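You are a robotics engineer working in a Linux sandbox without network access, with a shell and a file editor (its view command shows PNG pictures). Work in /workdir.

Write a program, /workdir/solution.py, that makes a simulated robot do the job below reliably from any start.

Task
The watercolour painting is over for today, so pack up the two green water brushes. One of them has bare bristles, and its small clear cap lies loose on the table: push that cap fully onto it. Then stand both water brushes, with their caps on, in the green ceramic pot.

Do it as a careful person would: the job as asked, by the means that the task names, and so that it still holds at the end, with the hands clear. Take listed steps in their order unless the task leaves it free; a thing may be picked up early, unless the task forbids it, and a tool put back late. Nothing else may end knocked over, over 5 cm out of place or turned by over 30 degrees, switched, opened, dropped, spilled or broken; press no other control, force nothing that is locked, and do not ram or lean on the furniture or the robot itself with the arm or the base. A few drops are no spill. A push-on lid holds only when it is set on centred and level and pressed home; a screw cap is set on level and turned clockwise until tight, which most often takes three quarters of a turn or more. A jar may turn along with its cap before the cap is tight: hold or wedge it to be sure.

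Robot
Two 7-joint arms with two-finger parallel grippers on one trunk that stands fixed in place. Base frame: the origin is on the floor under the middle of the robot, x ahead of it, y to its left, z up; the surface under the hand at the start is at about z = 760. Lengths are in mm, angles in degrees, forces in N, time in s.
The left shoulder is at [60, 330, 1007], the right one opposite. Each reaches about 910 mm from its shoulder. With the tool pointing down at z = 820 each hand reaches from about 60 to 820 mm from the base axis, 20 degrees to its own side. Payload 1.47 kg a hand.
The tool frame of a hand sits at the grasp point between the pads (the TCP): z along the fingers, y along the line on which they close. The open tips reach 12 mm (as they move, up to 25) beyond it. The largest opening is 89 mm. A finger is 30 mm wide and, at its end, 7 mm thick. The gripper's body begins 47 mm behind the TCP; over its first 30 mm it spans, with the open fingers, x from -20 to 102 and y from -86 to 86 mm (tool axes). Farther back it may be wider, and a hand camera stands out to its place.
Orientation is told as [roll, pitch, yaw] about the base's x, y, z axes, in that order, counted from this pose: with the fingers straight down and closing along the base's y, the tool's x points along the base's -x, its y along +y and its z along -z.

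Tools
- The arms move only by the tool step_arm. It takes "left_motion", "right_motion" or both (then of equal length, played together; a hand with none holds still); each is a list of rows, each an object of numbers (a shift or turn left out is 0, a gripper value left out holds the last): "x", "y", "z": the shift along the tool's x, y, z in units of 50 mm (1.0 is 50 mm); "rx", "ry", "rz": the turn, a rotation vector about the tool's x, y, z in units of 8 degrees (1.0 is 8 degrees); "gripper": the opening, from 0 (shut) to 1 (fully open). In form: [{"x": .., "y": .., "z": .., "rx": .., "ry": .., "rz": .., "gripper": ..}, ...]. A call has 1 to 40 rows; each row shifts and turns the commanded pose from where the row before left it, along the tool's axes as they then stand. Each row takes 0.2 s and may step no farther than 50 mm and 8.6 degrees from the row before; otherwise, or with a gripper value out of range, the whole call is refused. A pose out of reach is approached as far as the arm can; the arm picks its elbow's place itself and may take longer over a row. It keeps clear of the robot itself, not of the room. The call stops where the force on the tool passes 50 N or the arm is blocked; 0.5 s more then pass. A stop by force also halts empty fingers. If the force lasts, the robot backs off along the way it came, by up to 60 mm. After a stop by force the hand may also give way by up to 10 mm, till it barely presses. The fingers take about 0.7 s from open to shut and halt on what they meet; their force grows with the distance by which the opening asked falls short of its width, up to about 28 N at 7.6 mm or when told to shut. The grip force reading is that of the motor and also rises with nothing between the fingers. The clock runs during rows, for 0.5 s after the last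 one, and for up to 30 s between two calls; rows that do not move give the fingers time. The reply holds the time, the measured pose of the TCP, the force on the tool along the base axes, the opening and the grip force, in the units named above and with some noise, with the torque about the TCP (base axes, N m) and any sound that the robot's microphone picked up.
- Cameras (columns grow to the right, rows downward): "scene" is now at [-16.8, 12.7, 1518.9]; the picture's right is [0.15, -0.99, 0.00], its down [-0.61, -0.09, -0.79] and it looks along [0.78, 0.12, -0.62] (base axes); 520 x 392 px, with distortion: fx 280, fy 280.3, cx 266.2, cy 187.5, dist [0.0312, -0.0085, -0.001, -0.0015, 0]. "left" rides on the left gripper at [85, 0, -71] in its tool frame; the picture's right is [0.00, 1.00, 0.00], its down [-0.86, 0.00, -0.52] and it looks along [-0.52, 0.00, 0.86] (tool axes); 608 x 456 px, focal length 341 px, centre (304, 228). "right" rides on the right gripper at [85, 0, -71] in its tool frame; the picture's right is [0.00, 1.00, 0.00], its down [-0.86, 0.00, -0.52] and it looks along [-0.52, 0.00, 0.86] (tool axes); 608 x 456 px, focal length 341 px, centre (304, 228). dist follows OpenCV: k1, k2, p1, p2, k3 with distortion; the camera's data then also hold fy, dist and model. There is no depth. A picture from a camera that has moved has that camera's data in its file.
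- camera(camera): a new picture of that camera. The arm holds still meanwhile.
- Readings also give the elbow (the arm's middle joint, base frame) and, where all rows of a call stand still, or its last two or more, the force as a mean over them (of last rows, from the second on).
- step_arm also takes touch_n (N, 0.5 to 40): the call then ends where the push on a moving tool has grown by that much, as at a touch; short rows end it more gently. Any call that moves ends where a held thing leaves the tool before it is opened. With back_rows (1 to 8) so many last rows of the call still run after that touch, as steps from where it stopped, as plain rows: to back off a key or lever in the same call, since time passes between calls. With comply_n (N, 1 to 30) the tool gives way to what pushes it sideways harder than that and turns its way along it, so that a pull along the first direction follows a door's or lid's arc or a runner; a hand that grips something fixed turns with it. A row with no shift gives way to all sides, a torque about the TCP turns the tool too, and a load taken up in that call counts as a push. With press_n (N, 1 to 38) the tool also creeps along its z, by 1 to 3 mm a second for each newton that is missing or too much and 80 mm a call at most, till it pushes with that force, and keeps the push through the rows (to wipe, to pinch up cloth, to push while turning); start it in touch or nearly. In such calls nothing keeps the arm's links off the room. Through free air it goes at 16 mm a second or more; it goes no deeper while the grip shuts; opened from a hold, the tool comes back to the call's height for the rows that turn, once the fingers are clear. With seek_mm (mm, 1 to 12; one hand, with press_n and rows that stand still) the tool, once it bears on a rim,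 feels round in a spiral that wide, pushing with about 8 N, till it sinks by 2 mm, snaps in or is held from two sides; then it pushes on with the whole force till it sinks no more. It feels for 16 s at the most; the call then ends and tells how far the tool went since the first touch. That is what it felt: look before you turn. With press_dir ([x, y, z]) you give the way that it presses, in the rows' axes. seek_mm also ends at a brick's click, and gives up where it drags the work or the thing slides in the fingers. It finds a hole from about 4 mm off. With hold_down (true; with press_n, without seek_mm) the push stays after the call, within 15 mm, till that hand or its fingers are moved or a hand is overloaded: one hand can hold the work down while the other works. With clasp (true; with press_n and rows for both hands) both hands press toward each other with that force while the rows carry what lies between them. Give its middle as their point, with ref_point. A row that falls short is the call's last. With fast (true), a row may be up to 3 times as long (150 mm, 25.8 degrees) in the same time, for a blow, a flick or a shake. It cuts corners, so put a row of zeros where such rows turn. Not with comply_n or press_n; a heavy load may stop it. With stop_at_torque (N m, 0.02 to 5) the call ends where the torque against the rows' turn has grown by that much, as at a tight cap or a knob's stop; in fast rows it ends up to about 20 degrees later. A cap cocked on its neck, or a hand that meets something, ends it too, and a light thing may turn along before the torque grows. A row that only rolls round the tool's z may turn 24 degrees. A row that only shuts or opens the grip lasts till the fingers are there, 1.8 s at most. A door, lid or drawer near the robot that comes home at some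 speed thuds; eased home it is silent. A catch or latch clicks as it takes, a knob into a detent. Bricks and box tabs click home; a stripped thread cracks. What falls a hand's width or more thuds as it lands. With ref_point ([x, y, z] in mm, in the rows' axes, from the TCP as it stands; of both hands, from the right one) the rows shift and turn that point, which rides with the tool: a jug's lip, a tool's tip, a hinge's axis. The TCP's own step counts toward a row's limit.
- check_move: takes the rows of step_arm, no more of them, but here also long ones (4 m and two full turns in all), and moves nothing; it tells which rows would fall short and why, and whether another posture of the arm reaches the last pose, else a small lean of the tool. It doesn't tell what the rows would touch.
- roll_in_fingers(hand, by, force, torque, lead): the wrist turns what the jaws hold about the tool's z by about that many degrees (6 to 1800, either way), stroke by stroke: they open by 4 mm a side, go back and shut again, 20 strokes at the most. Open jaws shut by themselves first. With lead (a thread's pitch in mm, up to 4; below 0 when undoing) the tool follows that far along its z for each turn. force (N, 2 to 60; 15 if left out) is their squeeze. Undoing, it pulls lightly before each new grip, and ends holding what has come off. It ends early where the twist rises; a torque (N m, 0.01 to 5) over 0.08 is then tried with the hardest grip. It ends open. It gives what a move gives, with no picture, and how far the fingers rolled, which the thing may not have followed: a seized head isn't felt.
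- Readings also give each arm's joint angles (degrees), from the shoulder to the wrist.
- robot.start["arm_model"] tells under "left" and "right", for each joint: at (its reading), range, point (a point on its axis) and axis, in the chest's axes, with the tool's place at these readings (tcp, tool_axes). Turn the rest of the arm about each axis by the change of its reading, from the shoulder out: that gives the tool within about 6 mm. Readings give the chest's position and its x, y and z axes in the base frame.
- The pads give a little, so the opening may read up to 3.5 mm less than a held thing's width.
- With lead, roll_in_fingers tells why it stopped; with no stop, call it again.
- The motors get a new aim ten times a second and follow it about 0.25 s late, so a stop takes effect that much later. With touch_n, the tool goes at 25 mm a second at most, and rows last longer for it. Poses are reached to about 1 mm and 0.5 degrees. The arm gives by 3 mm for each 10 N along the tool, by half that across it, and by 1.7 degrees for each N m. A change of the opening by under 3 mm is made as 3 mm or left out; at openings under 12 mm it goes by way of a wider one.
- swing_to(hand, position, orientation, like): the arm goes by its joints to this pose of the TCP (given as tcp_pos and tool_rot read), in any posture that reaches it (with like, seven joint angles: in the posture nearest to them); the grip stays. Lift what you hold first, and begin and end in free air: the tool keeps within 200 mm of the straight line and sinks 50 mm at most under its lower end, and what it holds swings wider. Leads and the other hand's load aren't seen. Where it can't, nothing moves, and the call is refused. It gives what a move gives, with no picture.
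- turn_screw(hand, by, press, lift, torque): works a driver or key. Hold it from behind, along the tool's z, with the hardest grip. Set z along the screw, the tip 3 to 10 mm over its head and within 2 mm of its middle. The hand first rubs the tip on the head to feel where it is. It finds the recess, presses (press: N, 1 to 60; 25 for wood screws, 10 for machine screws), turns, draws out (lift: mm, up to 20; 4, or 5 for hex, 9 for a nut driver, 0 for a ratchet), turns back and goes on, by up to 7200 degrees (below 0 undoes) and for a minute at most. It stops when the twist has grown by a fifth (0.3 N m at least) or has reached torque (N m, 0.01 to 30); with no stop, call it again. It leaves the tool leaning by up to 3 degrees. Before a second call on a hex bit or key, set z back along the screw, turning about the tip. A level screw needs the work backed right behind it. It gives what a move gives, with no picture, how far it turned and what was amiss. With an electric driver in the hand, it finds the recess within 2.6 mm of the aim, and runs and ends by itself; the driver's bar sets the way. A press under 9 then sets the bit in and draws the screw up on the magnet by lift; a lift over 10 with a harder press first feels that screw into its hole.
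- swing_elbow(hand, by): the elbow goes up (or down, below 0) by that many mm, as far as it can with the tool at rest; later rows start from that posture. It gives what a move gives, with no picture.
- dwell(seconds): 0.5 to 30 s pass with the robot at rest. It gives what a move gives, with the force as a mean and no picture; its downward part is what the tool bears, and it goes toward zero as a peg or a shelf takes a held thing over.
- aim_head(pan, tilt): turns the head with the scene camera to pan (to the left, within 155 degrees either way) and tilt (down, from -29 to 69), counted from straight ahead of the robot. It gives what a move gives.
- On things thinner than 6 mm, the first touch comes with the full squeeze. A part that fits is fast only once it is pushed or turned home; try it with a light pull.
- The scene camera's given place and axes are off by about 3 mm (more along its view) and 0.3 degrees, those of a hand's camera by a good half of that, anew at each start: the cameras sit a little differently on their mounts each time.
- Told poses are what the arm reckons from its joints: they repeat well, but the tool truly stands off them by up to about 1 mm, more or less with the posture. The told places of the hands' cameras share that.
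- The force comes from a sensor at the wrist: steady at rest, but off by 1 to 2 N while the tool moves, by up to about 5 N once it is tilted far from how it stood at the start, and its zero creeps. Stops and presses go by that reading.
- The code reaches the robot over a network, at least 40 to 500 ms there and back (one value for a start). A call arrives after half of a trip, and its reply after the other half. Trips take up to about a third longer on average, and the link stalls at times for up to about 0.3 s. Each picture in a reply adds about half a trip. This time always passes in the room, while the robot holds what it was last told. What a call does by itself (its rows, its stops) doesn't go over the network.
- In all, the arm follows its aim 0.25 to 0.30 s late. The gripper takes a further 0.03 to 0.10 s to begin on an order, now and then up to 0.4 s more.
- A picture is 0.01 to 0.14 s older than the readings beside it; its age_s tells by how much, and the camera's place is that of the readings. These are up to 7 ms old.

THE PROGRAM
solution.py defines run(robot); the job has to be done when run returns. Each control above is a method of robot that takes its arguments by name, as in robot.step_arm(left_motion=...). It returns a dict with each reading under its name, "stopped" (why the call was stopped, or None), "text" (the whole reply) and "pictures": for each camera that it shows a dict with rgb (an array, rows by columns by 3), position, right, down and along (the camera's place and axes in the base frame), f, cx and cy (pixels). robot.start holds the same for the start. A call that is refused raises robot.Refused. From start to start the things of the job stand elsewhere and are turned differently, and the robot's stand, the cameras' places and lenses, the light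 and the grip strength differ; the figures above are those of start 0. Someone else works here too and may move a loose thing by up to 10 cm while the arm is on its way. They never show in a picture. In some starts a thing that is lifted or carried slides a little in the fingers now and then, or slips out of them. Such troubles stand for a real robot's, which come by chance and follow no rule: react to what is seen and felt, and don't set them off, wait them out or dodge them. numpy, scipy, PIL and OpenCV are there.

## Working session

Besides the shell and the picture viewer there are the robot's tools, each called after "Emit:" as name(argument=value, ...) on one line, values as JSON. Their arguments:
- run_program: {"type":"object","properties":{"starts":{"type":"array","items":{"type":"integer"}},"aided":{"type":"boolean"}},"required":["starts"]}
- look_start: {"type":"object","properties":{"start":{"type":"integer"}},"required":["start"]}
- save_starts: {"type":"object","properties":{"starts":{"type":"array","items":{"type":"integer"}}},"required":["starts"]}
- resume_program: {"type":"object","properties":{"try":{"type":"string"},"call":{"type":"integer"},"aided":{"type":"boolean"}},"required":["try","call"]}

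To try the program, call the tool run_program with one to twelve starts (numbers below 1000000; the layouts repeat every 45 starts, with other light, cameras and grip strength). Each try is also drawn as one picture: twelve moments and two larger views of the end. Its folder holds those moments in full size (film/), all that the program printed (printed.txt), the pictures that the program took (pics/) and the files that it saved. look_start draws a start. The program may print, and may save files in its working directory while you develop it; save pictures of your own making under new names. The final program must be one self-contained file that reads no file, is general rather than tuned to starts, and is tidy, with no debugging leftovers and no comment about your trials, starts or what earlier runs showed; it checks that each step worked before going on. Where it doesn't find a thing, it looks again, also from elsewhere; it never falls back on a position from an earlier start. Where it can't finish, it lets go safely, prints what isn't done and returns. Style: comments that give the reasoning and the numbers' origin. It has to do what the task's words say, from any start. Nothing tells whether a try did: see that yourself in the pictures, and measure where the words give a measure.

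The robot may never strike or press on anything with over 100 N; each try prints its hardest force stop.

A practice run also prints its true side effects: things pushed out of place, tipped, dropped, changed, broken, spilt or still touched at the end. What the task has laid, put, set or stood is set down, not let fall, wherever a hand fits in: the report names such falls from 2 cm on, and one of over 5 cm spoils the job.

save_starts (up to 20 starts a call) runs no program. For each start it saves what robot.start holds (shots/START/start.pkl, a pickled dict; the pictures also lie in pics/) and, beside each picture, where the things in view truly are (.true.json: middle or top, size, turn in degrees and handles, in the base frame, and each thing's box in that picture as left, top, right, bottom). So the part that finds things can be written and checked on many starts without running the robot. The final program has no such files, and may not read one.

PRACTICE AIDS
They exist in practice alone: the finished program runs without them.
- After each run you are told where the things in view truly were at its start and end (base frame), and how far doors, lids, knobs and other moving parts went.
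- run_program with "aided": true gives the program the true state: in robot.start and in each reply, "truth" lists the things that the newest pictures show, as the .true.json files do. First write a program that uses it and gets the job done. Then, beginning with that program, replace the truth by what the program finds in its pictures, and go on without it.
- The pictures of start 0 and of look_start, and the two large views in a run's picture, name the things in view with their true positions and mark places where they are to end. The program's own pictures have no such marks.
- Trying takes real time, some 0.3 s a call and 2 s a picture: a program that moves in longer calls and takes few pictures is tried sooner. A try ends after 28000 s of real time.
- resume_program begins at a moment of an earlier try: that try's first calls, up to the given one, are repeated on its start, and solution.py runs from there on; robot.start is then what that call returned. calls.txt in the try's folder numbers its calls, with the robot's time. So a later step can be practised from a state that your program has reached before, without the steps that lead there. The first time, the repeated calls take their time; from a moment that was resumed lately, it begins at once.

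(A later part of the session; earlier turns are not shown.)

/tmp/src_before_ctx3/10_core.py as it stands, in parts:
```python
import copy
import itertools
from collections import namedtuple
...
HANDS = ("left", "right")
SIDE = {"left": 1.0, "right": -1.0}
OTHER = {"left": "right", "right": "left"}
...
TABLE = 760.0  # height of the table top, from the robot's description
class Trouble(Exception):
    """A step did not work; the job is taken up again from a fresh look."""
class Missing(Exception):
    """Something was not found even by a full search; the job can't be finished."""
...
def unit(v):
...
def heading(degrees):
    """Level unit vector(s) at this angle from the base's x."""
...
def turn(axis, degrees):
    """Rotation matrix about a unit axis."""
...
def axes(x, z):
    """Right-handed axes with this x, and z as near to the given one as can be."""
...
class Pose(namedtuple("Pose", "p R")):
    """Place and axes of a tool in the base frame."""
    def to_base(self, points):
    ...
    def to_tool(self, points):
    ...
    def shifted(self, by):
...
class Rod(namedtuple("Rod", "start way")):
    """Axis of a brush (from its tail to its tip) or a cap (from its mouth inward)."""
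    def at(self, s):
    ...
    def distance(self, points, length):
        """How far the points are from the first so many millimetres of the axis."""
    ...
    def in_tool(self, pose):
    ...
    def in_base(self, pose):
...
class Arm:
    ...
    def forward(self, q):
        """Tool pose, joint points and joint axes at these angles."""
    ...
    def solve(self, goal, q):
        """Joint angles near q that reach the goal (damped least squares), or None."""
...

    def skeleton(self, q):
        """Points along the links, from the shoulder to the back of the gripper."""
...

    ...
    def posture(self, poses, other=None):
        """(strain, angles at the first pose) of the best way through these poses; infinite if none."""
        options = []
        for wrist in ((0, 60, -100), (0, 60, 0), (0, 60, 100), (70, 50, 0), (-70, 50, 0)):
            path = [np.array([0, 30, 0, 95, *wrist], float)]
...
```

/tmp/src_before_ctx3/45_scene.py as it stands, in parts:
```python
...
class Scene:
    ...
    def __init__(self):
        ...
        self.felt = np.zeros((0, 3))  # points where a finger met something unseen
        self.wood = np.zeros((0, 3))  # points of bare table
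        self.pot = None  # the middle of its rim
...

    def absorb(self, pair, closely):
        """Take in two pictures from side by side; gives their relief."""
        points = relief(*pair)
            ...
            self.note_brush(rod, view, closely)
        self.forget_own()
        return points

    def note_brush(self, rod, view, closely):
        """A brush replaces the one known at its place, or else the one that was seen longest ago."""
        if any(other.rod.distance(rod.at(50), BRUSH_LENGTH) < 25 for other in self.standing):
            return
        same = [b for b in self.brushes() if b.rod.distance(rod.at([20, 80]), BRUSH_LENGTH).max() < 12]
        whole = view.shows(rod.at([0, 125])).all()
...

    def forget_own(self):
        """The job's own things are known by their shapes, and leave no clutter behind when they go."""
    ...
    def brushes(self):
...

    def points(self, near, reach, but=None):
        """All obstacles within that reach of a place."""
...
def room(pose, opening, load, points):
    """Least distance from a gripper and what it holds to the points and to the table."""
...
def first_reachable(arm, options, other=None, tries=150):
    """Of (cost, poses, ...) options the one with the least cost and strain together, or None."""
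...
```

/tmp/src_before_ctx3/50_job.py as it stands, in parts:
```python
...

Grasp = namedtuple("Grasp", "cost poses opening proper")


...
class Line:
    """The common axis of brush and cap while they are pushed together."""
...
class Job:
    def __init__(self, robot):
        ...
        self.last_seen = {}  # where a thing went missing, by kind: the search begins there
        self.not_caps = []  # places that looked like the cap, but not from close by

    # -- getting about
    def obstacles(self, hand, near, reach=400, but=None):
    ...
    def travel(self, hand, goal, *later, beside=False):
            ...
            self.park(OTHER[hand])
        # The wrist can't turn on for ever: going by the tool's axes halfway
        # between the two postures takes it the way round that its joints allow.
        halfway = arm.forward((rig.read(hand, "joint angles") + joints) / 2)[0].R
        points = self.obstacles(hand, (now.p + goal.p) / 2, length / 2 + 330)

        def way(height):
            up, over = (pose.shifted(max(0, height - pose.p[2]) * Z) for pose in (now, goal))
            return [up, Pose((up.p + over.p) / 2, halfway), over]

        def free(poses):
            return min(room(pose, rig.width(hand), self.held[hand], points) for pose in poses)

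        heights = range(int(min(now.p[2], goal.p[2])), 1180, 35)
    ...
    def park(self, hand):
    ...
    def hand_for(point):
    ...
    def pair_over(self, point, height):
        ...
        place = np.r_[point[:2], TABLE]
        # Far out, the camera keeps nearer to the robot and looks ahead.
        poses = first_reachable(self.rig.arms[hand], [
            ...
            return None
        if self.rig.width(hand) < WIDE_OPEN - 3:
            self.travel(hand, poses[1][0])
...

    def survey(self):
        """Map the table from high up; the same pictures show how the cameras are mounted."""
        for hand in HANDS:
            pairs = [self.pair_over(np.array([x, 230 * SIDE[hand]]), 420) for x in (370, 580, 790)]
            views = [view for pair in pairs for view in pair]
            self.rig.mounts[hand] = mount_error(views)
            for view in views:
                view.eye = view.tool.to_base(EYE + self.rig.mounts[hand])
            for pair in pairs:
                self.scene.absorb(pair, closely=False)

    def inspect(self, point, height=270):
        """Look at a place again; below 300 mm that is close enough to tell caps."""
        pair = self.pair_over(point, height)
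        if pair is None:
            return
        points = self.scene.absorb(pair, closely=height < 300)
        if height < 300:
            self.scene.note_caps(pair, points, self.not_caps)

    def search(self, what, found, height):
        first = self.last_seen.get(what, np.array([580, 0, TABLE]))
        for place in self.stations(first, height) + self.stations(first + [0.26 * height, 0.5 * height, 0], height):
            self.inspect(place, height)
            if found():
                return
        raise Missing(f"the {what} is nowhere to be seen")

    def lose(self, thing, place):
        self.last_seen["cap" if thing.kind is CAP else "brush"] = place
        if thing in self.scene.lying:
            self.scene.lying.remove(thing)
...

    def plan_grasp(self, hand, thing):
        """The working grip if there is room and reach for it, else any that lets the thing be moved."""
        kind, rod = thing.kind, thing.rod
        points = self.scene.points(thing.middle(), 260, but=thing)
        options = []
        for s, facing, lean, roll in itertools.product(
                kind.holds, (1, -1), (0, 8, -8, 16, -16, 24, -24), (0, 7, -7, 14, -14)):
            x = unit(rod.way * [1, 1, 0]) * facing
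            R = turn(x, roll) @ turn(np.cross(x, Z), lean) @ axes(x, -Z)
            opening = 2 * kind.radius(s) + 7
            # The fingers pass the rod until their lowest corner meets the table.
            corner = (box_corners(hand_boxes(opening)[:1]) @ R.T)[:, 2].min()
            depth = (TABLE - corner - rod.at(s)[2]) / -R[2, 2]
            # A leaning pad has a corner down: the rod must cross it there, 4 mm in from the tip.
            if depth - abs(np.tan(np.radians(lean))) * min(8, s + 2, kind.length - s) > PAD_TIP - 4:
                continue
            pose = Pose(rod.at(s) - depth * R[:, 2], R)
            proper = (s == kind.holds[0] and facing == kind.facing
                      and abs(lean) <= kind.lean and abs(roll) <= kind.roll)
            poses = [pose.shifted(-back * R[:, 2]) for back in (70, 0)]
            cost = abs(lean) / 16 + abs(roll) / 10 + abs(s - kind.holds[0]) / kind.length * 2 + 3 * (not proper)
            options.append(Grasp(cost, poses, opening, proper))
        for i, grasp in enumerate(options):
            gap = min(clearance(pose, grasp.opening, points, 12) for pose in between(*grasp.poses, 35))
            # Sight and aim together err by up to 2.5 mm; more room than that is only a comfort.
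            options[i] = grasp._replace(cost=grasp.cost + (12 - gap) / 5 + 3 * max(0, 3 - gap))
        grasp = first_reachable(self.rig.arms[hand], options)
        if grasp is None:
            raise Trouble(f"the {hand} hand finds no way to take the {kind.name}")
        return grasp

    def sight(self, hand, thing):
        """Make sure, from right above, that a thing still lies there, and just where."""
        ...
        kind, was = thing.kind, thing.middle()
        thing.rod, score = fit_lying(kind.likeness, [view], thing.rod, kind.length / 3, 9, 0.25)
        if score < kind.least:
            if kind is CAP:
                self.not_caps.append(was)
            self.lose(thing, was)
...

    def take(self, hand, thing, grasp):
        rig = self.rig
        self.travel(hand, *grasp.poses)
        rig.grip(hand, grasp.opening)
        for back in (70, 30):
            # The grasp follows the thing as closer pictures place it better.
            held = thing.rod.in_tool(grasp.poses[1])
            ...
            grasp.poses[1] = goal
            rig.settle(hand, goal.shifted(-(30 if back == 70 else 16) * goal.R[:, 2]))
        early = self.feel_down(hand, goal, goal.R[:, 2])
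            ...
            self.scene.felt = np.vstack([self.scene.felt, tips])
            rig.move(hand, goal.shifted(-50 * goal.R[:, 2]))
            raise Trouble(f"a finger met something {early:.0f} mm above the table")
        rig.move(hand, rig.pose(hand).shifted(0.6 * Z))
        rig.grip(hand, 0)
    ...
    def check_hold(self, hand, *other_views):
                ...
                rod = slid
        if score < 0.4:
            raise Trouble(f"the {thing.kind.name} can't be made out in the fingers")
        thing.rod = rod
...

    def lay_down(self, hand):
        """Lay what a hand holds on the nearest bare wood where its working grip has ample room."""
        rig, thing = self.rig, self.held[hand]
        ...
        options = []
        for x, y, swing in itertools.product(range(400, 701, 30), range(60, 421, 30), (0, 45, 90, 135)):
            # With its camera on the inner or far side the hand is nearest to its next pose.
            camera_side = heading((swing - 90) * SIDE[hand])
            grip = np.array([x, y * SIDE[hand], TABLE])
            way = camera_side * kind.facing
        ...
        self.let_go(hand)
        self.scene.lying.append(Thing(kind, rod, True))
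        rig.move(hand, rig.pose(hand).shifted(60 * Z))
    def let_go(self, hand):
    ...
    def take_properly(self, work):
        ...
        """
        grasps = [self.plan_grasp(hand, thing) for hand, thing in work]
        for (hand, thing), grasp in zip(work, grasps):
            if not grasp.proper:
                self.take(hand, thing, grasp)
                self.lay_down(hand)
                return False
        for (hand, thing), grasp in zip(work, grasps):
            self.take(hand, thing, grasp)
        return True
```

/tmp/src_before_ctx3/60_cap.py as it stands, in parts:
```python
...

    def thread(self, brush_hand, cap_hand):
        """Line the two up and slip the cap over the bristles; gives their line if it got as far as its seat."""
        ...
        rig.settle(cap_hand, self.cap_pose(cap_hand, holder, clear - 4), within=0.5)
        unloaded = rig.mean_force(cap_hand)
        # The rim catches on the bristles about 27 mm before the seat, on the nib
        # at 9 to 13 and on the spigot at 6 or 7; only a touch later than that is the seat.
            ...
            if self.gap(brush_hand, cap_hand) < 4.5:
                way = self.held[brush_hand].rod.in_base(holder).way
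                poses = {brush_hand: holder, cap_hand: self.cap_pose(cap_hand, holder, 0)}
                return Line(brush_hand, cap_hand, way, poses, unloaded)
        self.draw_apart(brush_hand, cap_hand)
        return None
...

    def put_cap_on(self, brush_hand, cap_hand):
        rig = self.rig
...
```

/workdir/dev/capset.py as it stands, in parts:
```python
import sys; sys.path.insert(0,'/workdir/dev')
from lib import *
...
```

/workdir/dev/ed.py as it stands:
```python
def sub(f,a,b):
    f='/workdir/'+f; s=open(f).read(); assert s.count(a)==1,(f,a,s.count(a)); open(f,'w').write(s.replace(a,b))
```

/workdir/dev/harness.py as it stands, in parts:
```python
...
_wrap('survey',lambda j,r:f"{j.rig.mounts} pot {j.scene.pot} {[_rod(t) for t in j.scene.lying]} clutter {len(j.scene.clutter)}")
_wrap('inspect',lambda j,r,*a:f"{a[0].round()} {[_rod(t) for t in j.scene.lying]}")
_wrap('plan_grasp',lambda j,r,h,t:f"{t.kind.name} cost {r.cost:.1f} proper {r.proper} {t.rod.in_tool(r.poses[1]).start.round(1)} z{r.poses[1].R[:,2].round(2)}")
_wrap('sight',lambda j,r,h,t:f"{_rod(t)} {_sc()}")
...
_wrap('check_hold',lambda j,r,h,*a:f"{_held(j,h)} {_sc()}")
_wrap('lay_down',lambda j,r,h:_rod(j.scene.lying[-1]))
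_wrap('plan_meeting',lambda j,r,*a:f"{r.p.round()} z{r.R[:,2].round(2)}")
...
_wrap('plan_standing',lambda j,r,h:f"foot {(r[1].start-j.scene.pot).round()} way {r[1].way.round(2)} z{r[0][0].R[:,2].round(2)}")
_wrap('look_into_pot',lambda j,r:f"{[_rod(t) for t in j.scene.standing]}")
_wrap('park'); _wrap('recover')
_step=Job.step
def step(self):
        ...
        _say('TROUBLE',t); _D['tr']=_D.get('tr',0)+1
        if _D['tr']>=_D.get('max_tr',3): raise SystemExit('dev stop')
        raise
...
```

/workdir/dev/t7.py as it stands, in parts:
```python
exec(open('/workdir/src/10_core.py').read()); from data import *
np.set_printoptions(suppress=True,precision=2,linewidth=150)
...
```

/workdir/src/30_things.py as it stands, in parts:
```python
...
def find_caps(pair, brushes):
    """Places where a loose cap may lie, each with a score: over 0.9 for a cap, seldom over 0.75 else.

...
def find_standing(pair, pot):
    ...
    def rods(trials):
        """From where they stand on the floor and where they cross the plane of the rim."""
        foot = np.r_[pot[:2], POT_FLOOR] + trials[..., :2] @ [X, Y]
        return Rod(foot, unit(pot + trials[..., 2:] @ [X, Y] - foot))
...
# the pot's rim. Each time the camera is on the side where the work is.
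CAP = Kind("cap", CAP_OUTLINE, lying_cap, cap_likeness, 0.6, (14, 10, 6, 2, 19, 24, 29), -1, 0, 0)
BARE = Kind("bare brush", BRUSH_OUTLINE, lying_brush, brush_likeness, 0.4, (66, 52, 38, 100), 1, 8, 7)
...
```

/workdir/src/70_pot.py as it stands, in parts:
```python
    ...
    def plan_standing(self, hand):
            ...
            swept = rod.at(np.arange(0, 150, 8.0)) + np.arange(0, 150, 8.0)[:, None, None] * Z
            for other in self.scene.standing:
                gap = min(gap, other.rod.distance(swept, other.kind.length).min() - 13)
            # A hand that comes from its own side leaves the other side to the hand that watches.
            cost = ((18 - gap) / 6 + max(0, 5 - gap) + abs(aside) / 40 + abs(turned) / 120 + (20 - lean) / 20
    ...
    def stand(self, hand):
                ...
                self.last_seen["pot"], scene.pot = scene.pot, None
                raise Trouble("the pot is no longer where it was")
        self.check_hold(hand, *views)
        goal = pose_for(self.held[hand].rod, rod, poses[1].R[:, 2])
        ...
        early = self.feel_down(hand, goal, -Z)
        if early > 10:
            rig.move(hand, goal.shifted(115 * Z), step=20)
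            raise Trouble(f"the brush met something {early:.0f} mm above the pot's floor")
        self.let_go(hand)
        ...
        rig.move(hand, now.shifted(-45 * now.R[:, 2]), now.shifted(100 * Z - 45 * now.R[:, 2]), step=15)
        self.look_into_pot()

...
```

```bash
cd /workdir; cat > /tmp/e4.py <<'EOF'
import sys,re; sys.path.insert(0,'/workdir/dev')
from ed import sub
def between(f,a,b,new):
    f='/workdir/'+f; s=open(f).read(); i=s.index(a); j=s.index(b,i) if b else len(s); open(f,'w').write(s[:i]+new+s[j:])
sub('src/30_things.py','foot = np.r_[pot[:2], POT_FLOOR] +','foot = np.r_[pot[:2], POT_FLOOR + 3] +')
sub('src/30_things.py','lying_cap, cap_likeness, 0.6,','lying_cap, cap_likeness, 0.33,')
sub('src/30_things.py','over 0.9 for a cap, seldom over 0.75 else','0.75 to 1.5 for a cap, under 0.7 else')
sub('src/10_core.py','''    def skeleton(self, q):''','''    def drawn_in(self, pose, q):
        """The pose, or the nearest one toward the shoulder that a posture like q reaches."""
        inward = unit((self.points[1] - pose.p) * [1, 1, 0])
        nearer = (pose.shifted(by * inward) for by in range(0, 121, 20))
        return next((p for p in nearer if self.solve(p, q) is not None), pose)

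    def skeleton(self, q):''')

# ---- scene
sub('src/45_scene.py','''        self.wood = np''','''        self.not_caps = np.zeros((0, 3))  # places that looked a little like the cap, but not from close by
        self.wood = np''')
sub('src/45_scene.py','''side by side; gives their relief."""''','''side by side."""''')
sub('src/45_scene.py','''        self.forget_own()
        return points
''','''        self.forget_own()
''')
sub('src/45_scene.py','''        if any(other.rod.distance(rod.at(50), BRUSH_LENGTH) < 25 for other in self.standing):
            return
''','''        at_rim = view.onto_level(view.project(rod.at(50)), POT_RIM)
        if self.pot is not None and np.linalg.norm(at_rim - self.pot) < POT_OUTER:
            return  # it is seen through the pot's mouth
''')
sub('src/45_scene.py','''    def forget_own(self):''','''    def note_cap(self, pair, doubtful_too):
        """The likeliest cap in two close pictures becomes the known one."""
        rod, score = max(find_caps(pair, [b.rod for b in self.brushes()]), key=lambda f: f[1], default=(None, 0))
        doubtful = score > 0.5 and rod.distance(self.not_caps, CAP_LENGTH).min(initial=99) > 15
        if score > 0.8 or doubtful and (doubtful_too or score > 0.7):
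            self.lying = self.brushes() + [Thing(CAP, rod, True)]
            self.forget_own()

    def forget_own(self):''')
sub('src/45_scene.py','''    def points(self, near''','''    def cap(self):
        return next((thing for thing in self.lying if thing.kind is CAP), None)

    def bare_brush(self):
        return next((thing for thing in self.lying if thing.kind is BARE), None)

    def points(self, near''')

# ---- job
sub('src/50_job.py','''        self.not_caps = []  # places that looked like the cap, but not from close by
''','''        self.surveyed = False
        self.cap_in_doubt = False  # it has been slipped on, but not been found to hold
''')
between('src/50_job.py','''        # The wrist can't turn on for ever''','''        def free(poses):''','''        # The wrist can't turn on for ever: going by the tool's axes halfway
        # between the two postures takes it the way round that its joints allow.
        postures = np.linspace(rig.read(hand, "joint angles"), joints, 3)
        halfway = arm.forward(postures[1])[0].R
        points = self.obstacles(hand, (now.p + goal.p) / 2, length / 2 + 330)

        def way(height):
            up, over = (pose.shifted(max(0, height - pose.p[2]) * Z) for pose in (now, goal))
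            # Higher up, the arm reaches less far.
            return list(map(arm.drawn_in, [up, Pose((up.p + over.p) / 2, halfway), over], postures))

''')
between('src/50_job.py','''        # Far out, the camera keeps nearer''','''        if self.rig.width(hand) < WIDE_OPEN - 3:''','''        points, options = self.scene.points(place, 400), []
        # Far out, the camera keeps nearer to the robot and looks ahead; over tall things it keeps higher.
        for slant, higher in itertools.product((0, -12, -24, 12), (0, 50, 100)):
            poses = [viewpoint(place + aside * Y, 0, slant, height + higher) for aside in (45, -45)]
            if min(room(pose, WIDE_OPEN, None, points) for pose in poses) > 25:
                options.append((abs(slant) / 5 + higher / 10, poses))
        poses = first_reachable(self.rig.arms[hand], options)
        if poses is None:
            return None
''')
between('src/50_job.py','''    def survey(self):''','''    def lose(self''','''    def survey(self):
        """Map the table from high up; the same pictures show how the cameras are mounted."""
        for hand in HANDS:
            pairs = [self.pair_over(np.array([x, 230 * SIDE[hand]]), HIGH) for x in (370, 580, 790)]
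            views = [view for pair in filter(None, pairs) for view in pair]
            self.rig.mounts[hand] = mount_error(views)
            for view in views:
                view.eye = view.tool.to_base(EYE + self.rig.mounts[hand])
            for pair in filter(None, pairs):
                self.scene.absorb(pair, closely=False)
        self.surveyed = True

    def inspect(self, point, height=CLOSE, doubtful_too=False):
        """Look at a place again; from close by, for the cap as well if it may be lying about."""
        pair = self.pair_over(point, height)
        if pair:
            self.scene.absorb(pair, closely=height == CLOSE)
            if height == CLOSE and self.scene.bare_brush():
                self.scene.note_cap(pair, doubtful_too)

    def search(self, what, found, height):
        """Go over the table twice; the second time from the places in between, and less choosily."""
        first = self.last_seen.get(what, np.array([580, 0, TABLE]))
        for again in (False, True):
            for place in self.stations(first + again * height * np.array([-0.2, 0.4, 0]), height):
                self.inspect(place, height, again)
                if found():
                    return
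        raise Missing(f"the {what} is nowhere to be seen")

''')
sub('src/50_job.py','''Grasp = namedtuple("Grasp", "cost poses opening proper")
''','''HIGH, CLOSE = 420, 270  # heights of the camera over the table: for the overview, and to tell clear plastic

Grasp = namedtuple("Grasp", "cost poses opening proper hand")
''')
between('src/50_job.py','''    def plan_grasp(self''','''    def sight(self''','''    def plan_grasp(self, hand, thing):
        """The working grip if there is room and reach for it, else any that lets the thing be moved, or None."""
        kind, rod = thing.kind, thing.rod
        points = self.scene.points(thing.middle(), 260, but=thing)
        core = rod.at(np.arange(2, kind.length - 1))
        options = []
        for s, facing, lean, roll in itertools.product(kind.holds, (1, -1), range(-40, 41, 8), range(-14, 15, 7)):
            x = unit(rod.way * [1, 1, 0]) * facing
            R = turn(x, roll) @ turn(np.cross(x, Z), lean) @ axes(x, -Z)
            opening = 2 * kind.radius(s) + 7
            # The fingers pass the rod until their lowest corner meets the table.
            corner = (box_corners(hand_boxes(opening)[:1]) @ R.T)[:, 2].min()
            pose = Pose(rod.at(s) - (TABLE - corner - rod.at(s)[2]) / -R[2, 2] * R[:, 2], R)
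            # A leaning pad has only a corner down: the rod must cross it there, well in from the edges.
            across, _, depth = pose.to_tool(core).T
            if not np.any((np.abs(across) < PAD_HALF - 3) & (depth < PAD_TIP - 4)):
                continue
            proper = (s == kind.holds[0] and facing == kind.facing
                      and abs(lean) <= kind.lean and abs(roll) <= kind.roll)
            poses = [pose.shifted(-70 * R[:, 2]), pose]
            # Sight and aim together err by up to 2.5 mm; more room than that is only a comfort.
            gap = min(clearance(p, opening, points, 12) for p in between(*poses, 35))
            eye = poses[0].to_base(EYE)
            hidden = Rod(eye, unit(rod.at(s) - eye)).distance(points, 140).min(initial=99) < 8
            cost = (abs(lean) / 16 + abs(roll) / 10 + abs(s - kind.holds[0]) / kind.length * 2 + 3 * (not proper)
                    + (12 - gap) / 5 + 3 * max(0, 3 - gap) + 5 * hidden)
            options.append(Grasp(cost, poses, opening, proper, hand))
        return first_reachable(self.rig.arms[hand], options)

''')
sub('src/50_job.py','''thing.rod, kind.length / 3, 9, 0.25)''','''thing.rod, kind.length / 3, 7, 0.18)''')
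sub('src/50_job.py','''                self.not_caps.append(was)''','''                self.scene.not_caps = np.vstack([self.scene.not_caps, was])''')
sub('src/50_job.py','''    def take(self, hand, thing, grasp):
        rig = self.rig
''','''    def take(self, thing, grasp):
        rig, hand = self.rig, grasp.hand
''')
sub('src/50_job.py','''        for back in (70, 30):
''','''        for back in (30, 16):
''')
sub('src/50_job.py','''goal.shifted(-(30 if back == 70 else 16) * goal.R[:, 2])''','''goal.shifted(-back * goal.R[:, 2])''')
sub('src/50_job.py','''            rig.move(hand, goal.shifted(-50 * goal.R[:, 2]))
            raise Trouble(f"a finger''','''            rig.move(hand, goal.shifted(-50 * goal.R[:, 2]))
            self.lose(thing, thing.middle())
            raise Trouble(f"a finger''')
sub('src/50_job.py','''        if score < 0.4:
            raise Trouble(f"the {thing.kind.name} can't''','''        if score < (0.4 if thing.kind is CAP else 0.3):
            raise Trouble(f"the {thing.kind.name} can't''')
sub('src/50_job.py','''    def lay_down(self, hand):
        """Lay what a hand holds on the nearest bare wood where its working grip has ample room."""''','''    def lay_down(self, hand, taker):
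        """Lay what a hand holds on the nearest bare wood where the taker's working grip has ample room."""''')
sub('src/50_job.py','''itertools.product(range(400, 701, 30), range(60, 421, 30), (0, 45, 90, 135))''','''itertools.product(range(370, 701, 30), range(30, 421, 30), (0, 45, 90, 135))''')
sub('src/50_job.py','''heading((swing - 90) * SIDE[hand])
            grip = np.array([x, y * SIDE[hand], TABLE])''','''heading((swing - 90) * SIDE[taker])
            grip = np.array([x, y * SIDE[taker], TABLE])''')
sub('src/50_job.py','''        self.scene.lying.append(Thing(kind, rod, True))''','''        self.scene.lying.append(Thing(kind, rod))''')
between('src/50_job.py','''        grasps = [self.plan_grasp(hand, thing) for hand, thing in work]''',None,'''        grasps = [self.plan_grasp(hand, thing) for hand, thing in work]
        for (hand, thing), grasp in zip(work, grasps):
            if not (grasp and grasp.proper):
                grasp = grasp or self.plan_grasp(OTHER[hand], thing)
                if grasp is None:
                    self.lose(thing, thing.middle())
                    raise Trouble(f"neither hand finds a way to take the {thing.kind.name}")
                self.take(thing, grasp)
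                self.lay_down(grasp.hand, hand)
                return False
        for (_, thing), grasp in zip(work, grasps):
            self.take(thing, grasp)
        return True

''')

# ---- cap
between('src/60_cap.py','''    def put_cap_on(self''',None,'''    def withdraw(self, hand):
        """Let go of what the other hand holds too, and back away from it."""
        self.let_go(hand)
        now = self.rig.pose(hand)
        self.rig.move(hand, now.shifted(-70 * now.R[:, 2]))

    def put_cap_on(self, brush_hand, cap_hand):
        """Ends with the capped brush in the cap's hand. If that hand comes empty, the cap is on and is only pressed."""
        rig = self.rig
        is_on = self.held[cap_hand] is None
        if is_on:  # the moves are planned as for a cap in the working grip
            self.held[cap_hand] = Thing(CAP, Rod(np.array([CAP.holds[0], 0, PAD_TIP - 6]), -X))
        holder = self.plan_meeting(brush_hand, cap_hand)
        self.travel(brush_hand, holder)
        self.travel(cap_hand, self.showing_pose(cap_hand, holder, 60), self.cap_pose(cap_hand, holder, 45, 28),
                    self.cap_pose(cap_hand, holder, 0), beside=True)
        if is_on:
            rig.settle(cap_hand, self.cap_pose(cap_hand, holder, 0, 40))
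            line = self.line_up(brush_hand, cap_hand)
        else:
            line = next(filter(None, (self.thread(brush_hand, cap_hand) for _ in range(3))), None)
        if line is None:
            raise Trouble("the cap does not go over the bristles")
        self.cap_in_doubt = True
        try:
            if is_on:
                self.regrip(line, SEAT + CAP.holds[0])
            holds = any(self.push_home(line) for _ in range(2))
            if holds:
                # A cap that was on already may be the other brush's own, so then the doubt stays.
                self.cap_in_doubt = is_on
                self.regrip(line, CAPPED.holds[0])
        except Trouble:
            self.withdraw(cap_hand)
            raise
        if not holds:
            self.draw_apart(brush_hand, cap_hand)
            raise Trouble("the cap does not hold")
        rod = self.held[brush_hand].rod.in_base(rig.pose(brush_hand))
        self.held[cap_hand] = Thing(CAPPED, rod.in_tool(rig.pose(cap_hand)))
        self.withdraw(brush_hand)

''')
sub('src/60_cap.py','''        unloaded = rig.mean_force(cap_hand)
        # The rim''','''        line = self.line_up(brush_hand, cap_hand)
        # The rim''')
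sub('src/60_cap.py','''                way = self.held[brush_hand].rod.in_base(holder).way
                poses = {brush_hand: holder, cap_hand: self.cap_pose(cap_hand, holder, 0)}
                return Line(brush_hand, cap_hand, way, poses, unloaded)
''','''                return line
''')
sub('src/60_cap.py','''    def thread(self''','''    def line_up(self, brush_hand, cap_hand):
        """The line of the brush as it is now held; nothing may be touching the cap's hand."""
        holder = self.rig.pose(brush_hand)
        poses = {brush_hand: holder, cap_hand: self.cap_pose(cap_hand, holder, 0)}
        way = self.held[brush_hand].rod.in_base(holder).way
        return Line(brush_hand, cap_hand, way, poses, self.rig.mean_force(cap_hand))

    def thread(self''')

# ---- pot
sub('src/70_pot.py','''            for other in self.scene.standing:
                gap = min(gap, other.rod.distance(swept, other.kind.length).min() - 13)
''','''            gap = min(gap, in_the_way.query(swept)[0].min() - 6.5)
''')
sub('src/70_pot.py','''        options = []
        for direction''','''        in_the_way = cKDTree(np.vstack([self.scene.felt] + [other.surface() for other in self.scene.standing]))
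        options = []
        for direction''')
sub('src/70_pot.py','''                raise Trouble("the pot is no longer where it was")
''','''                return  # it has been moved: the next step looks for it
''')
sub('src/70_pot.py','''        if early > 10:
''','''        if early > 10:
            scene.felt = np.vstack([scene.felt, rod.start + early * Z])
''')
between('src/70_pot.py','''        self.look_into_pot()''',None,'''        self.last_seen["brush"] = scene.pot
        self.look_into_pot(380)

    def look_into_pot(self, height):
        """What stands in the pot is known from looking, not from having put it there."""
        scene = self.scene
        pair = self.pair_over(scene.pot, height)
        if pair is None:
            raise Trouble("the pot can't be looked into")
        pot, score = max((find_pot(view, scene.pot) for view in pair), key=lambda found: found[1])
        if score < 0.45:
            self.last_seen["pot"], scene.pot = scene.pot, None
            return
        scene.pot = pot
        # One of the two cameras may see a leaning brush end-on, and so not its ring.
        scene.standing = [Thing(CAPPED if max(ring_on_brush(view, rod) for view in pair) > 0.6 else BARE, rod)
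                          for rod in find_standing(pair, pot)]

    # -- the whole job

    def step(self):
        """Do whatever comes next, going by what is known now."""
        scene = self.scene
        holder = next((hand for hand in HANDS if self.held[hand]), None)
        unsure = next((thing for thing in scene.lying if not thing.seen_closely), None)
        bare, cap = scene.bare_brush(), scene.cap()

        def both_known():
            return len(scene.brushes()) + len(scene.standing) >= 2

        if not self.surveyed:
            self.survey()
        elif scene.pot is None:
            self.search("pot", lambda: scene.pot is not None, HIGH)
            self.look_into_pot(380)
        elif holder:
            self.stand(holder)
        elif not both_known():
            self.look_into_pot(340)  # a brush that slipped may have landed in it
            if scene.pot is not None and not both_known():
                self.search("brush", both_known, 380)
        elif unsure:
            self.inspect(unsure.middle())
            if unsure in scene.lying:
                self.lose(unsure, unsure.middle())
        elif bare and not cap:
            self.search("cap", lambda: scene.cap() or not scene.bare_brush(), CLOSE)
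        elif bare:
            cap_hand = "left" if cap.middle()[1] > bare.middle()[1] else "right"
            if self.take_properly([(OTHER[cap_hand], bare), (cap_hand, cap)]):
                self.put_cap_on(OTHER[cap_hand], cap_hand)
        elif self.cap_in_doubt:
            # Nothing tells the two brushes apart any more, so each has its cap pressed before it goes in.
            brush = scene.brushes()[0]
            brush.kind, hand = BARE, self.hand_for(brush.middle())
            if self.take_properly([(hand, brush)]):
                self.put_cap_on(hand, OTHER[hand])
        else:
            brush = scene.brushes()[0]
            self.take_properly([(self.hand_for(brush.middle() + scene.pot), brush)])

    def empty_hands(self):
        """Note what has slipped out, and lay down the rest, so that the next step starts afresh."""
        for hand in HANDS:
            thing = self.held[hand]
            if thing and self.rig.grip(hand, 0) < 5:
                self.held[hand] = None
                self.lose(thing, thing.rod.in_base(self.rig.pose(hand)).at(thing.kind.length / 2))
        for hand in HANDS:
            if self.held[hand]:
                self.lay_down(hand, hand)

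    def work(self):
        troubled = False
        for _ in range(60):  # the job takes about ten steps if all goes well
            try:
                if troubled:
                    self.empty_hands()
                troubled = False
                self.step()
            except Trouble as trouble:
                print(f"Trying again: {trouble}.")
                troubled = True
            if not troubled and self.scene.pot is not None and len(self.scene.standing) == 2:
                return
        raise Missing("too many steps went wrong")

    def clear_hands(self):
        """Whatever has happened, end with the hands empty and out of the way."""
        with contextlib.suppress(Trouble):
            self.empty_hands()
        for hand in HANDS:
            with contextlib.suppress(Trouble):
                if self.held[hand]:  # no better place was found: set it down right here
                    now = self.rig.pose(hand)
                    self.feel_down(hand, now.shifted((TABLE - now.p[2]) * Z), -Z)
                    self.withdraw(hand)
                self.park(hand)


def run(robot):
    job = Job(robot)
    try:
        job.work()
    except Missing as reason:
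        print(f"Giving up: {reason}.")
    finally:
        job.clear_hands()
    scene = job.scene
    if job.cap_in_doubt and len(scene.standing) < 2 or any(t.kind is BARE for t in scene.lying + scene.standing):
        print("Not done: the cap is not known to be fully on its brush.")
    if len(scene.standing) < 2:
        print(f"Not done: only {len(scene.standing)} of the 2 water brushes are known to stand in the pot.")
''')
sub('src/10_core.py','import copy\n','import contextlib\nimport copy\n')

# ---- harness
sub('dev/harness.py','''f"{t.kind.name} cost {r.cost:.1f} proper {r.proper} {t.rod.in_tool(r.poses[1]).start.round(1)} z{r.poses[1].R[:,2].round(2)}")''','''r and f"{t.kind.name} cost {r.cost:.1f} proper {r.proper} {t.rod.in_tool(r.poses[1]).start.round(1)} z{r.poses[1].R[:,2].round(2)}")''')
sub('dev/harness.py','''_wrap('lay_down',lambda j,r,h:''','''_wrap('lay_down',lambda j,r,*h:''')
sub('dev/harness.py','''_wrap('look_into_pot',lambda j,r:f"{[_rod(t) for t in j.scene.standing]}")''','''_wrap('look_into_pot',lambda j,r,*a:f"{j.scene.pot} {[_rod(t) for t in j.scene.standing]}")''')
sub('dev/harness.py','''_wrap('recover')''','''_wrap('empty_hands')
_fc=find_caps
def find_caps(*a):
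    r=_fc(*a); _D.pop('sc',0); _say('caps',[(x.at(19)[:2].round().tolist(),round(s,2)) for x,s in r]); return r
_rb=ring_on_brush
def ring_on_brush(*a):
    r=_rb(*a); _D.setdefault('rings',[]).append(round(r,1)); return r''')
sub('dev/harness.py','''f"{a[0].round()} {[_rod(t) for t in j.scene.lying]}")''','''f"{a[0].round()} {[_rod(t) for t in j.scene.lying]} rings {_D.pop('rings',[])}")''')
sub('dev/harness.py',"_D.get('max_tr',3)","_D.get('max_tr',6)")
EOF
python3 /tmp/e4.py && cat > build.sh <<'EOF'
#!/bin/sh
cd /workdir; cat src/*.py dev/harness.py "$@" > solution.py; python3 -c "import solution" && echo built
EOF
chmod +x build.sh; ./build.sh; python3 - <<'EOF'
import numpy as np
from scipy.spatial import cKDTree
print(cKDTree(np.zeros((0,3))).query(np.zeros((2,2,3))))
EOF
```

```text
built
(array([[inf, inf],
       [inf, inf]]), array([[0, 0],
       [0, 0]]))
```

Emit:
run_program(starts=[200,201,202])

```text
start 200: the program ran to its end; ended at 408 s after 262 calls; force stops 0; side effects: none; picture: runs/019_start200/film.png
truly, at the start (base frame, mm): painting water brush middle [702.0, -132.0, 768.0], turned -179.0 degrees; brush pot top [510.0, 170.0, 767.0], turned 155.0 degrees; spare water brush middle [755.0, 247.0, 768.0], turned -79.0 degrees; brush pot middle [510.0, 170.0, 810.0], turned 155.0 degrees; black gesso jar lid middle [719.0, 320.0, 814.0], turned 5.0 degrees; spare water brush cap middle [696.0, 235.0, 771.0], turned -79.0 degrees; black gesso jar middle [719.0, 320.0, 789.0], turned 5.0 degrees; upper clip handle middle [762.0, 285.0, 770.0], turned to -0.0 degrees (shut 0.0, open 24.0); wide letter clip middle [765.0, 281.0, 764.0], turned -142.0 degrees; heat tool switch middle [769.0, 425.0, 804.0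], slid to 0.0 (shut 0.0, open 8.0); stamped watercolour card middle [717.0, 42.0, 760.0], its own corners [[634.0, 137.0, 760.0], [643.0, -80.0, 760.0], [772.0, -74.0, 760.0], [844.0, 146.0, 760.0]], 100% lying open; heat tool middle [771.0, 461.0, 782.0], turned 86.0 degrees
truly, at the end (base frame, mm): painting water brush middle [499.0, 151.0, 837.0], turned -45.0 degrees; spare water brush middle [518.0, 158.0, 831.0], turned 4.0 degrees; flat gesso brush middle [709.0, 584.0, 765.0], turned -2.0 degrees; black ink pad lid middle [710.0, -670.0, 774.0], turned -94.0 degrees; black ink pad middle [710.0, -670.0, 767.0], turned -94.0 degrees; white art board middle [710.0, -450.0, 761.0], turned -3.0 degrees; heat tool cord middle [745.0, 590.0, 767.0]; black gesso jar lid middle [719.0, 320.0, 814.0], turned 5.0 degrees; heat tool middle [771.0, 461.0, 782.0], turned 86.0 degrees; brush pot middle [510.0, 170.0, 810.0], turned 155.0 degrees
truly, parts that move: upper clip handle turns from 0 (shut) to 24 (open) degrees: -0 at the start, -0 to -0 on the way, -0 at the end; heat tool switch slides from 0 (shut) to 8 (open) mm: 0 at the start, 0 to 0 on the way, 0 at the end; journal cover turns from 0 (shut) to 189 (open) degrees: -0 at the start, -0 to -0 on the way, -0 at the end
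Trying again: the left arm was stopped: stopped in row 2 (left hand): the held thing left the tool; the commanded pose is now the measured one.

start 201: the program ran to its end; ended at 349 s after 242 calls; force stops 0; side effects: none; picture: runs/019_start201/film.png
truly, at the start (base frame, mm): painting water brush middle [702.0, -232.0, 768.0], turned -179.0 degrees; spare water brush middle [755.0, 147.0, 768.0], turned -79.0 degrees; brush pot middle [520.0, -218.0, 810.0], turned -178.0 degrees; black gesso jar lid middle [719.0, 220.0, 814.0], turned 5.0 degrees; spare water brush cap middle [696.0, 135.0, 771.0], turned -79.0 degrees; black gesso jar middle [719.0, 220.0, 789.0], turned 5.0 degrees; upper clip handle middle [762.0, 185.0, 770.0], turned to -0.0 degrees (shut 0.0, open 24.0)
truly, at the end (base frame, mm): painting water brush middle [507.0, -234.0, 837.0], turned -118.0 degrees; spare water brush middle [518.0, -207.0, 831.0], turned -159.0 degrees; painting water brush cap middle [494.0, -254.0, 892.0], turned -31.0 degrees; flat gesso brush middle [709.0, 484.0, 765.0], turned -2.0 degrees; white art board middle [710.0, -550.0, 761.0], turned -3.0 degrees; spare water brush cap middle [496.0, -182.0, 881.0], turned -159.0 degrees; brush pot middle [520.0, -218.0, 810.0], turned -178.0 degrees; heat tool cord middle [745.0, 490.0, 767.0]; black ink pad lid middle [710.0, -770.0, 774.0], turned -94.0 degrees; black ink pad middle [710.0, -770.0, 767.0], turned -94.0 degrees
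truly, parts that move: upper clip handle turns from 0 (shut) to 24 (open) degrees: -0 at the start, -0 to -0 on the way, -0 at the end; journal cover turns from 0 (shut) to 189 (open) degrees: -0 at the start, -0 to -0 on the way, -0 at the end; heat tool switch slides from 0 (shut) to 8 (open) mm: 0 at the start, 0 to 0 on the way, 0 at the end

start 202: the program ran to its end; ended at 434 s after 326 calls; force stops 0; side effects: none; picture: runs/019_start202/film.png
truly, at the start (base frame, mm): painting water brush middle [652.0, -132.0, 768.0], turned -179.0 degrees; spare water brush middle [705.0, 247.0, 768.0], turned -79.0 degrees; black gesso jar lid middle [669.0, 320.0, 814.0], turned 5.0 degrees; black gesso jar middle [669.0, 320.0, 789.0], turned 5.0 degrees; heat tool switch middle [719.0, 425.0, 804.0], slid to 0.0 (shut 0.0, open 8.0); brush pot middle [328.0, 218.0, 810.0], turned -132.0 degrees; spare water brush cap middle [646.0, 235.0, 771.0], turned -79.0 degrees; heat tool middle [722.0, 461.0, 782.0], turned 86.0 degrees; upper clip handle middle [712.0, 285.0, 770.0], turned to -0.0 degrees (shut 0.0, open 24.0); wide letter clip middle [715.0, 281.0, 764.0], turned -142.0 degrees; flat gesso brush middle [659.0, 584.0, 765.0], turned -2.0 degrees; heat tool cord middle [695.0, 590.0, 767.0]; stamped watercolour card middle [667.0, 41.0, 760.0], its own corners [[584.0, 137.0, 760.0], [593.0, -81.0, 760.0], [722.0, -75.0, 760.0], [794.0, 146.0, 760.0]], 100% lying open; painting water brush cap middle [750.0, 230.0, 765.0], turned -112.0 degrees; matte medium cap middle [844.0, 268.0, 863.0], turned -38.0 degrees; matte medium bottle middle [844.0, 268.0, 814.0], turned -38.0 degrees
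truly, at the end (base frame, mm): painting water brush middle [313.0, 203.0, 837.0], turned -118.0 degrees; brush pot top [328.0, 218.0, 767.0], turned -132.0 degrees; spare water brush middle [333.0, 202.0, 832.0], turned -11.0 degrees; flat gesso brush middle [659.0, 584.0, 765.0], turned -2.0 degrees; black ink pad lid middle [660.0, -670.0, 774.0], turned -94.0 degrees; black ink pad middle [660.0, -670.0, 767.0], turned -94.0 degrees; white art board middle [660.0, -450.0, 761.0], turned -3.0 degrees; heat tool cord middle [695.0, 590.0, 767.0]; heat tool middle [722.0, 461.0, 782.0], turned 86.0 degrees; brush pot middle [328.0, 218.0, 810.0], turned -132.0 degrees; black gesso jar lid middle [669.0, 320.0, 814.0], turned 5.0 degrees; painting water brush cap middle [299.0, 184.0, 892.0], turned 114.0 degrees; spare water brush cap middle [314.0, 177.0, 883.0], turned -11.0 degrees; black gesso jar middle [669.0, 320.0, 789.0], turned 5.0 degrees
truly, parts that move: heat tool switch slides from 0 (shut) to 8 (open) mm: 0 at the start, 0 to 0 on the way, 0 at the end; upper clip handle turns from 0 (shut) to 24 (open) degrees: -0 at the start, -0 to -0 on the way, -0 at the end; journal cover turns from 0 (shut) to 189 (open) degrees: -0 at the start, -0 to -0 on the way, -0 at the end
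Trying again: the left arm was stopped: stopped in row 8 (left hand): the held thing left the tool; the commanded pose is now the measured one.
```

```bash
cd /workdir; cut -c1-250 runs/019_start200/trace.txt
```

```text
[5 16] park right 
[25 50] survey {'left': array([-1.62,  0.59, -0.51]), 'right': array([-2.35,  0.16,  3.18])} pot [509.07 170.23 860.  ] ['capped brush [827.1 260.8 764.4] [-0.98 -0.18  0.05]', 'bare brush [ 701.9 -206.4  764.4] [-0.01  1.    0.05]'] clutter 18235 cp
[29 59] caps [([799.0, 230.0], 1.23)]
[29 59] inspect [752. 247. 768.] ['bare brush [ 701.9 -206.4  764.4] [-0.01  1.    0.05]', 'capped brush [826.6 261.6 764.4] [-0.98 -0.21  0.05]', 'cap [816.9 222.8 766.5] [-0.93  0.37 -0.05]'] rings [0.1, 1.2, 1.4, 0.4, 0.5, 0.3, 0.2, 1.4, 1.4]
[33 67] caps [([781.0, -256.0], 0.45), ([779.0, -219.0], 0.41)]
[33 67] inspect [ 701. -133.  768.] ['capped brush [826.6 261.6 764.4] [-0.98 -0.21  0.05]', 'cap [816.9 222.8 766.5] [-0.93  0.37 -0.05]', 'bare brush [ 702.  -205.6  764.4] [-0.01  1.    0.05]'] rings [0.4, 0.3]
[33 67] plan_grasp right bare brush cost 0.0 proper True [-65.9   0.   20.6] z[ 0.  0. -1.]
[33 67] plan_grasp left cap cost 5.8 proper False [ 1.9 -0.  23.1] z[ 0.26 -0.1  -0.96]
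[36 76] sight left cap [817.1 223.1 766.5] [-0.92  0.39 -0.05] [0.68]
[40 80] sight left cap [817.2 223.1 766.5] [-0.93  0.38 -0.05] [0.65]
[42 84] feel_down left early 0.2
[46 88] check_hold left cap c[-15.1  -0.   20.2] w[-0.98  0.   -0.21] 12.4 [0.91]
[47 94] park right 
[50 102] feel_down left early 3.8
[52 105] lay_down left left cap [649.9 189.9 766.5] [-0.71 -0.71 -0.05]
[58 114] caps [([636.0, 176.0], 1.08), ([713.0, 242.0], 0.71), ([547.0, 183.0], 0.5)]
[58 114] inspect [636. 176. 766.] ['capped brush [826.6 261.6 764.4] [-0.98 -0.21  0.05]', 'bare brush [ 702.  -205.6  764.4] [-0.01  1.    0.05]', 'cap [650.  189.1 766.5] [-0.71 -0.7  -0.05]'] rings []
[58 114] plan_grasp right bare brush cost 0.0 proper True [-65.9   0.   20.6] z[ 0.  0. -1.]
[58 114] plan_grasp left cap cost 0.0 proper True [14.   0.  18.5] z[ 0.  0. -1.]
[59 122] park left 
[62 127] sight right bare brush [ 702.8 -205.7  764.4] [-0.01  1.    0.05] [0.84]
[64 129] sight right bare brush [ 702.7 -205.3  764.4] [-0.01  1.    0.05] [0.8]
[66 133] feel_down right early 0.1
[70 137] check_hold right bare brush c[ 8.1  0.1 17.8] w[ 1.   -0.   -0.04] 19.2 [0.89, 0.81]
[73 143] sight left cap [650.6 189.2 766.5] [-0.71 -0.7  -0.05] [0.43]
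[75 145] sight left cap [650.5 188.6 766.5] [-0.79 -0.61 -0.05] [0.43]
[77 149] feel_down left early 0.2
[81 152] check_hold left cap c[-4.6  0.3 21.5] w[-0.99  0.    0.1 ] 12.4 [0.82]
[81 152] plan_meeting right left [480. -39. 987.] z[ 0.27  0.21 -0.94]
[82 159] park left 
[87 170] check_hold left cap c[-3.4 -0.2 21.7] w[-0.99  0.    0.11] 12.0 [1.0]
[88 170] check_hold right bare brush c[ 8.2  0.  17.8] w[ 1.   -0.   -0.04] 19.2 [0.85, 0.77]
[88 170] measure_cap right left cap c[-1.5 -0.2 19.2] w[-0.99  0.    0.11] 12.0 [1.0]
[90 174] measure_brush right left bare brush c[ 7.2  0.  18.4] w[ 1.   -0.   -0.05] 19.2 | cap c[-2.6  0.4 19.2] w[-0.99  0.    0.11] 12.0 [0.95, 0.57]
[93 181] gap right left 2.4 F[-0.62  0.78  0.17] w 19.2 12.0
[96 184] press 7 6.6 seq 3/2.2 6/2.0 7/2.0 F[-6.66  2.15  0.31]
[98 187] press 0 -0.0 seq 2/2.5 -0/2.2 F[0.02 2.22 0.23]
[101 189] check_hold right bare brush c[ 8.1  0.1 18.4] w[ 1.    0.   -0.05] 19.2 [0.74, 0.66]
[104 194] regrip 176.0 w 0.0
[114 207] HEARD snap
[114 207] press 44 20.3 seq -0/43.2 -0/39.9 3/38.2 6/37.7 8/37.5 11/37.5 15/37.2 16/36.9 19/36.9 20/35.1 F[-20.29  -0.38   1.16]
[119 213] press 0 0.1 seq 14/35.2 8/35.5 2/36.3 1/36.6 0/37.8 F[-0.16  0.05 -0.15]
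[124 218] check_hold right bare brush c[ 8.3  0.1 18.4] w[ 1.   -0.01 -0.05] 19.2 [0.87, 0.77]
[127 222] regrip 135.0 w 11.6
[128 224] press -3.6 -3.5 seq -4/6.6 F[3.64 0.19 0.72]
[130 226] press 0 0.6 seq -1/6.5 1/6.0 F[-0.23  1.8   2.71]
[133 228] check_hold right bare brush c[ 7.9  0.  18.4] w[ 1.   -0.01 -0.05] 19.2 [0.79, 0.71]
[137 234] regrip 128 w 12.4
[139 237] plan_standing left foot [  2.   8. -93.] way [-0.09 -0.33  0.94] z[-0.25 -0.94 -0.23] cpu 3.4
[140 246] park right 
[145 259] check_hold left capped brush c[55.9  0.3 14.5] w[-0.99  0.    0.14] 12.4 [0.59, 0.51]
[148 268] feel_down left early 1.8
[151 280] park right 
[157 291] look_into_pot 380 [510.86 170.34 860.  ] ['capped brush [510.5 179.4 770. ] [-0.08 -0.41  0.91]']
[157 291] plan_grasp left capped brush cost 1.4 proper True [127.8   1.6  24.3] z[-0.05  0.24 -0.97]
[160 300] sight left capped brush [827.7 259.5 764.4] [-0.98 -0.19  0.05] [0.66]
[162 302] sight left capped brush [828.  259.3 764.4] [-0.98 -0.18  0.05] [0.66]
[164 306] feel_down left early -0.4
[167 310] STOP stopped in row 2 (left hand): the held thing left the tool; the commanded pose is now the measured one
[167 310] TROUBLE the left arm was stopped: stopped in row 2 (left hand): the held thing left the tool; the commanded pose is now the measured one
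[168 311] empty_hands 
[174 321] look_into_pot 340 [511.15 170.33 860.  ] ['capped brush [511.7 179.7 770. ] [-0.1  -0.41  0.91]']
[178 329] inspect 380 False [752. 245. 814.] ['capped brush [804.3 221.9 764.4] [-0.98  0.2   0.05]'] rings [1.0, 1.0, 1.2, 1.1, 1.3, 1.4]
[182 335] inspect [729. 237. 768.] ['capped brush [803.8 222.3 764.4] [-0.98  0.2   0.05]'] rings [1.8, 1.4]
[182 335] plan_grasp left capped brush cost 3.9 proper True [121.1   1.6  63.3] z[ 0.32  0.17 -0.93]
[185 344] sight left capped brush [803.6 221.4 764.4] [-0.98  0.19  0.05] [0.66]
[187 345] sight left capped brush [804.1 221.4 764.4] [-0.98  0.19  0.05] [0.68]
[190 350] feel_down left early -0.7
[194 354] check_hold left capped brush c[49.9 -1.4 39.8] w[-0.95  0.02 -0.33] 12.0 [0.75, 0.71]
[194 354] plan_standing left foot [ 20.  17. -93.] way [-0.   -0.34  0.94] z[-0.   -0.78 -0.63]
[198 370] check_hold left capped brush c[48.9 -1.  40.7] w[-0.94  0.02 -0.34] 12.0 [0.6, 0.61]
[200 379] feel_down left early 0.7
[203 391] park right 
[209 402] look_into_pot 380 [511.03 168.69 860.  ] ['capped brush [525.8 198.2 770. ] [-0.12 -0.54  0.83]', 'capped brush [504.9 180.6 770. ] [-0.09 -0.39  0.92]']
[209 402] empty_hands 
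[210 408] park left 
[210 408] park right 
```

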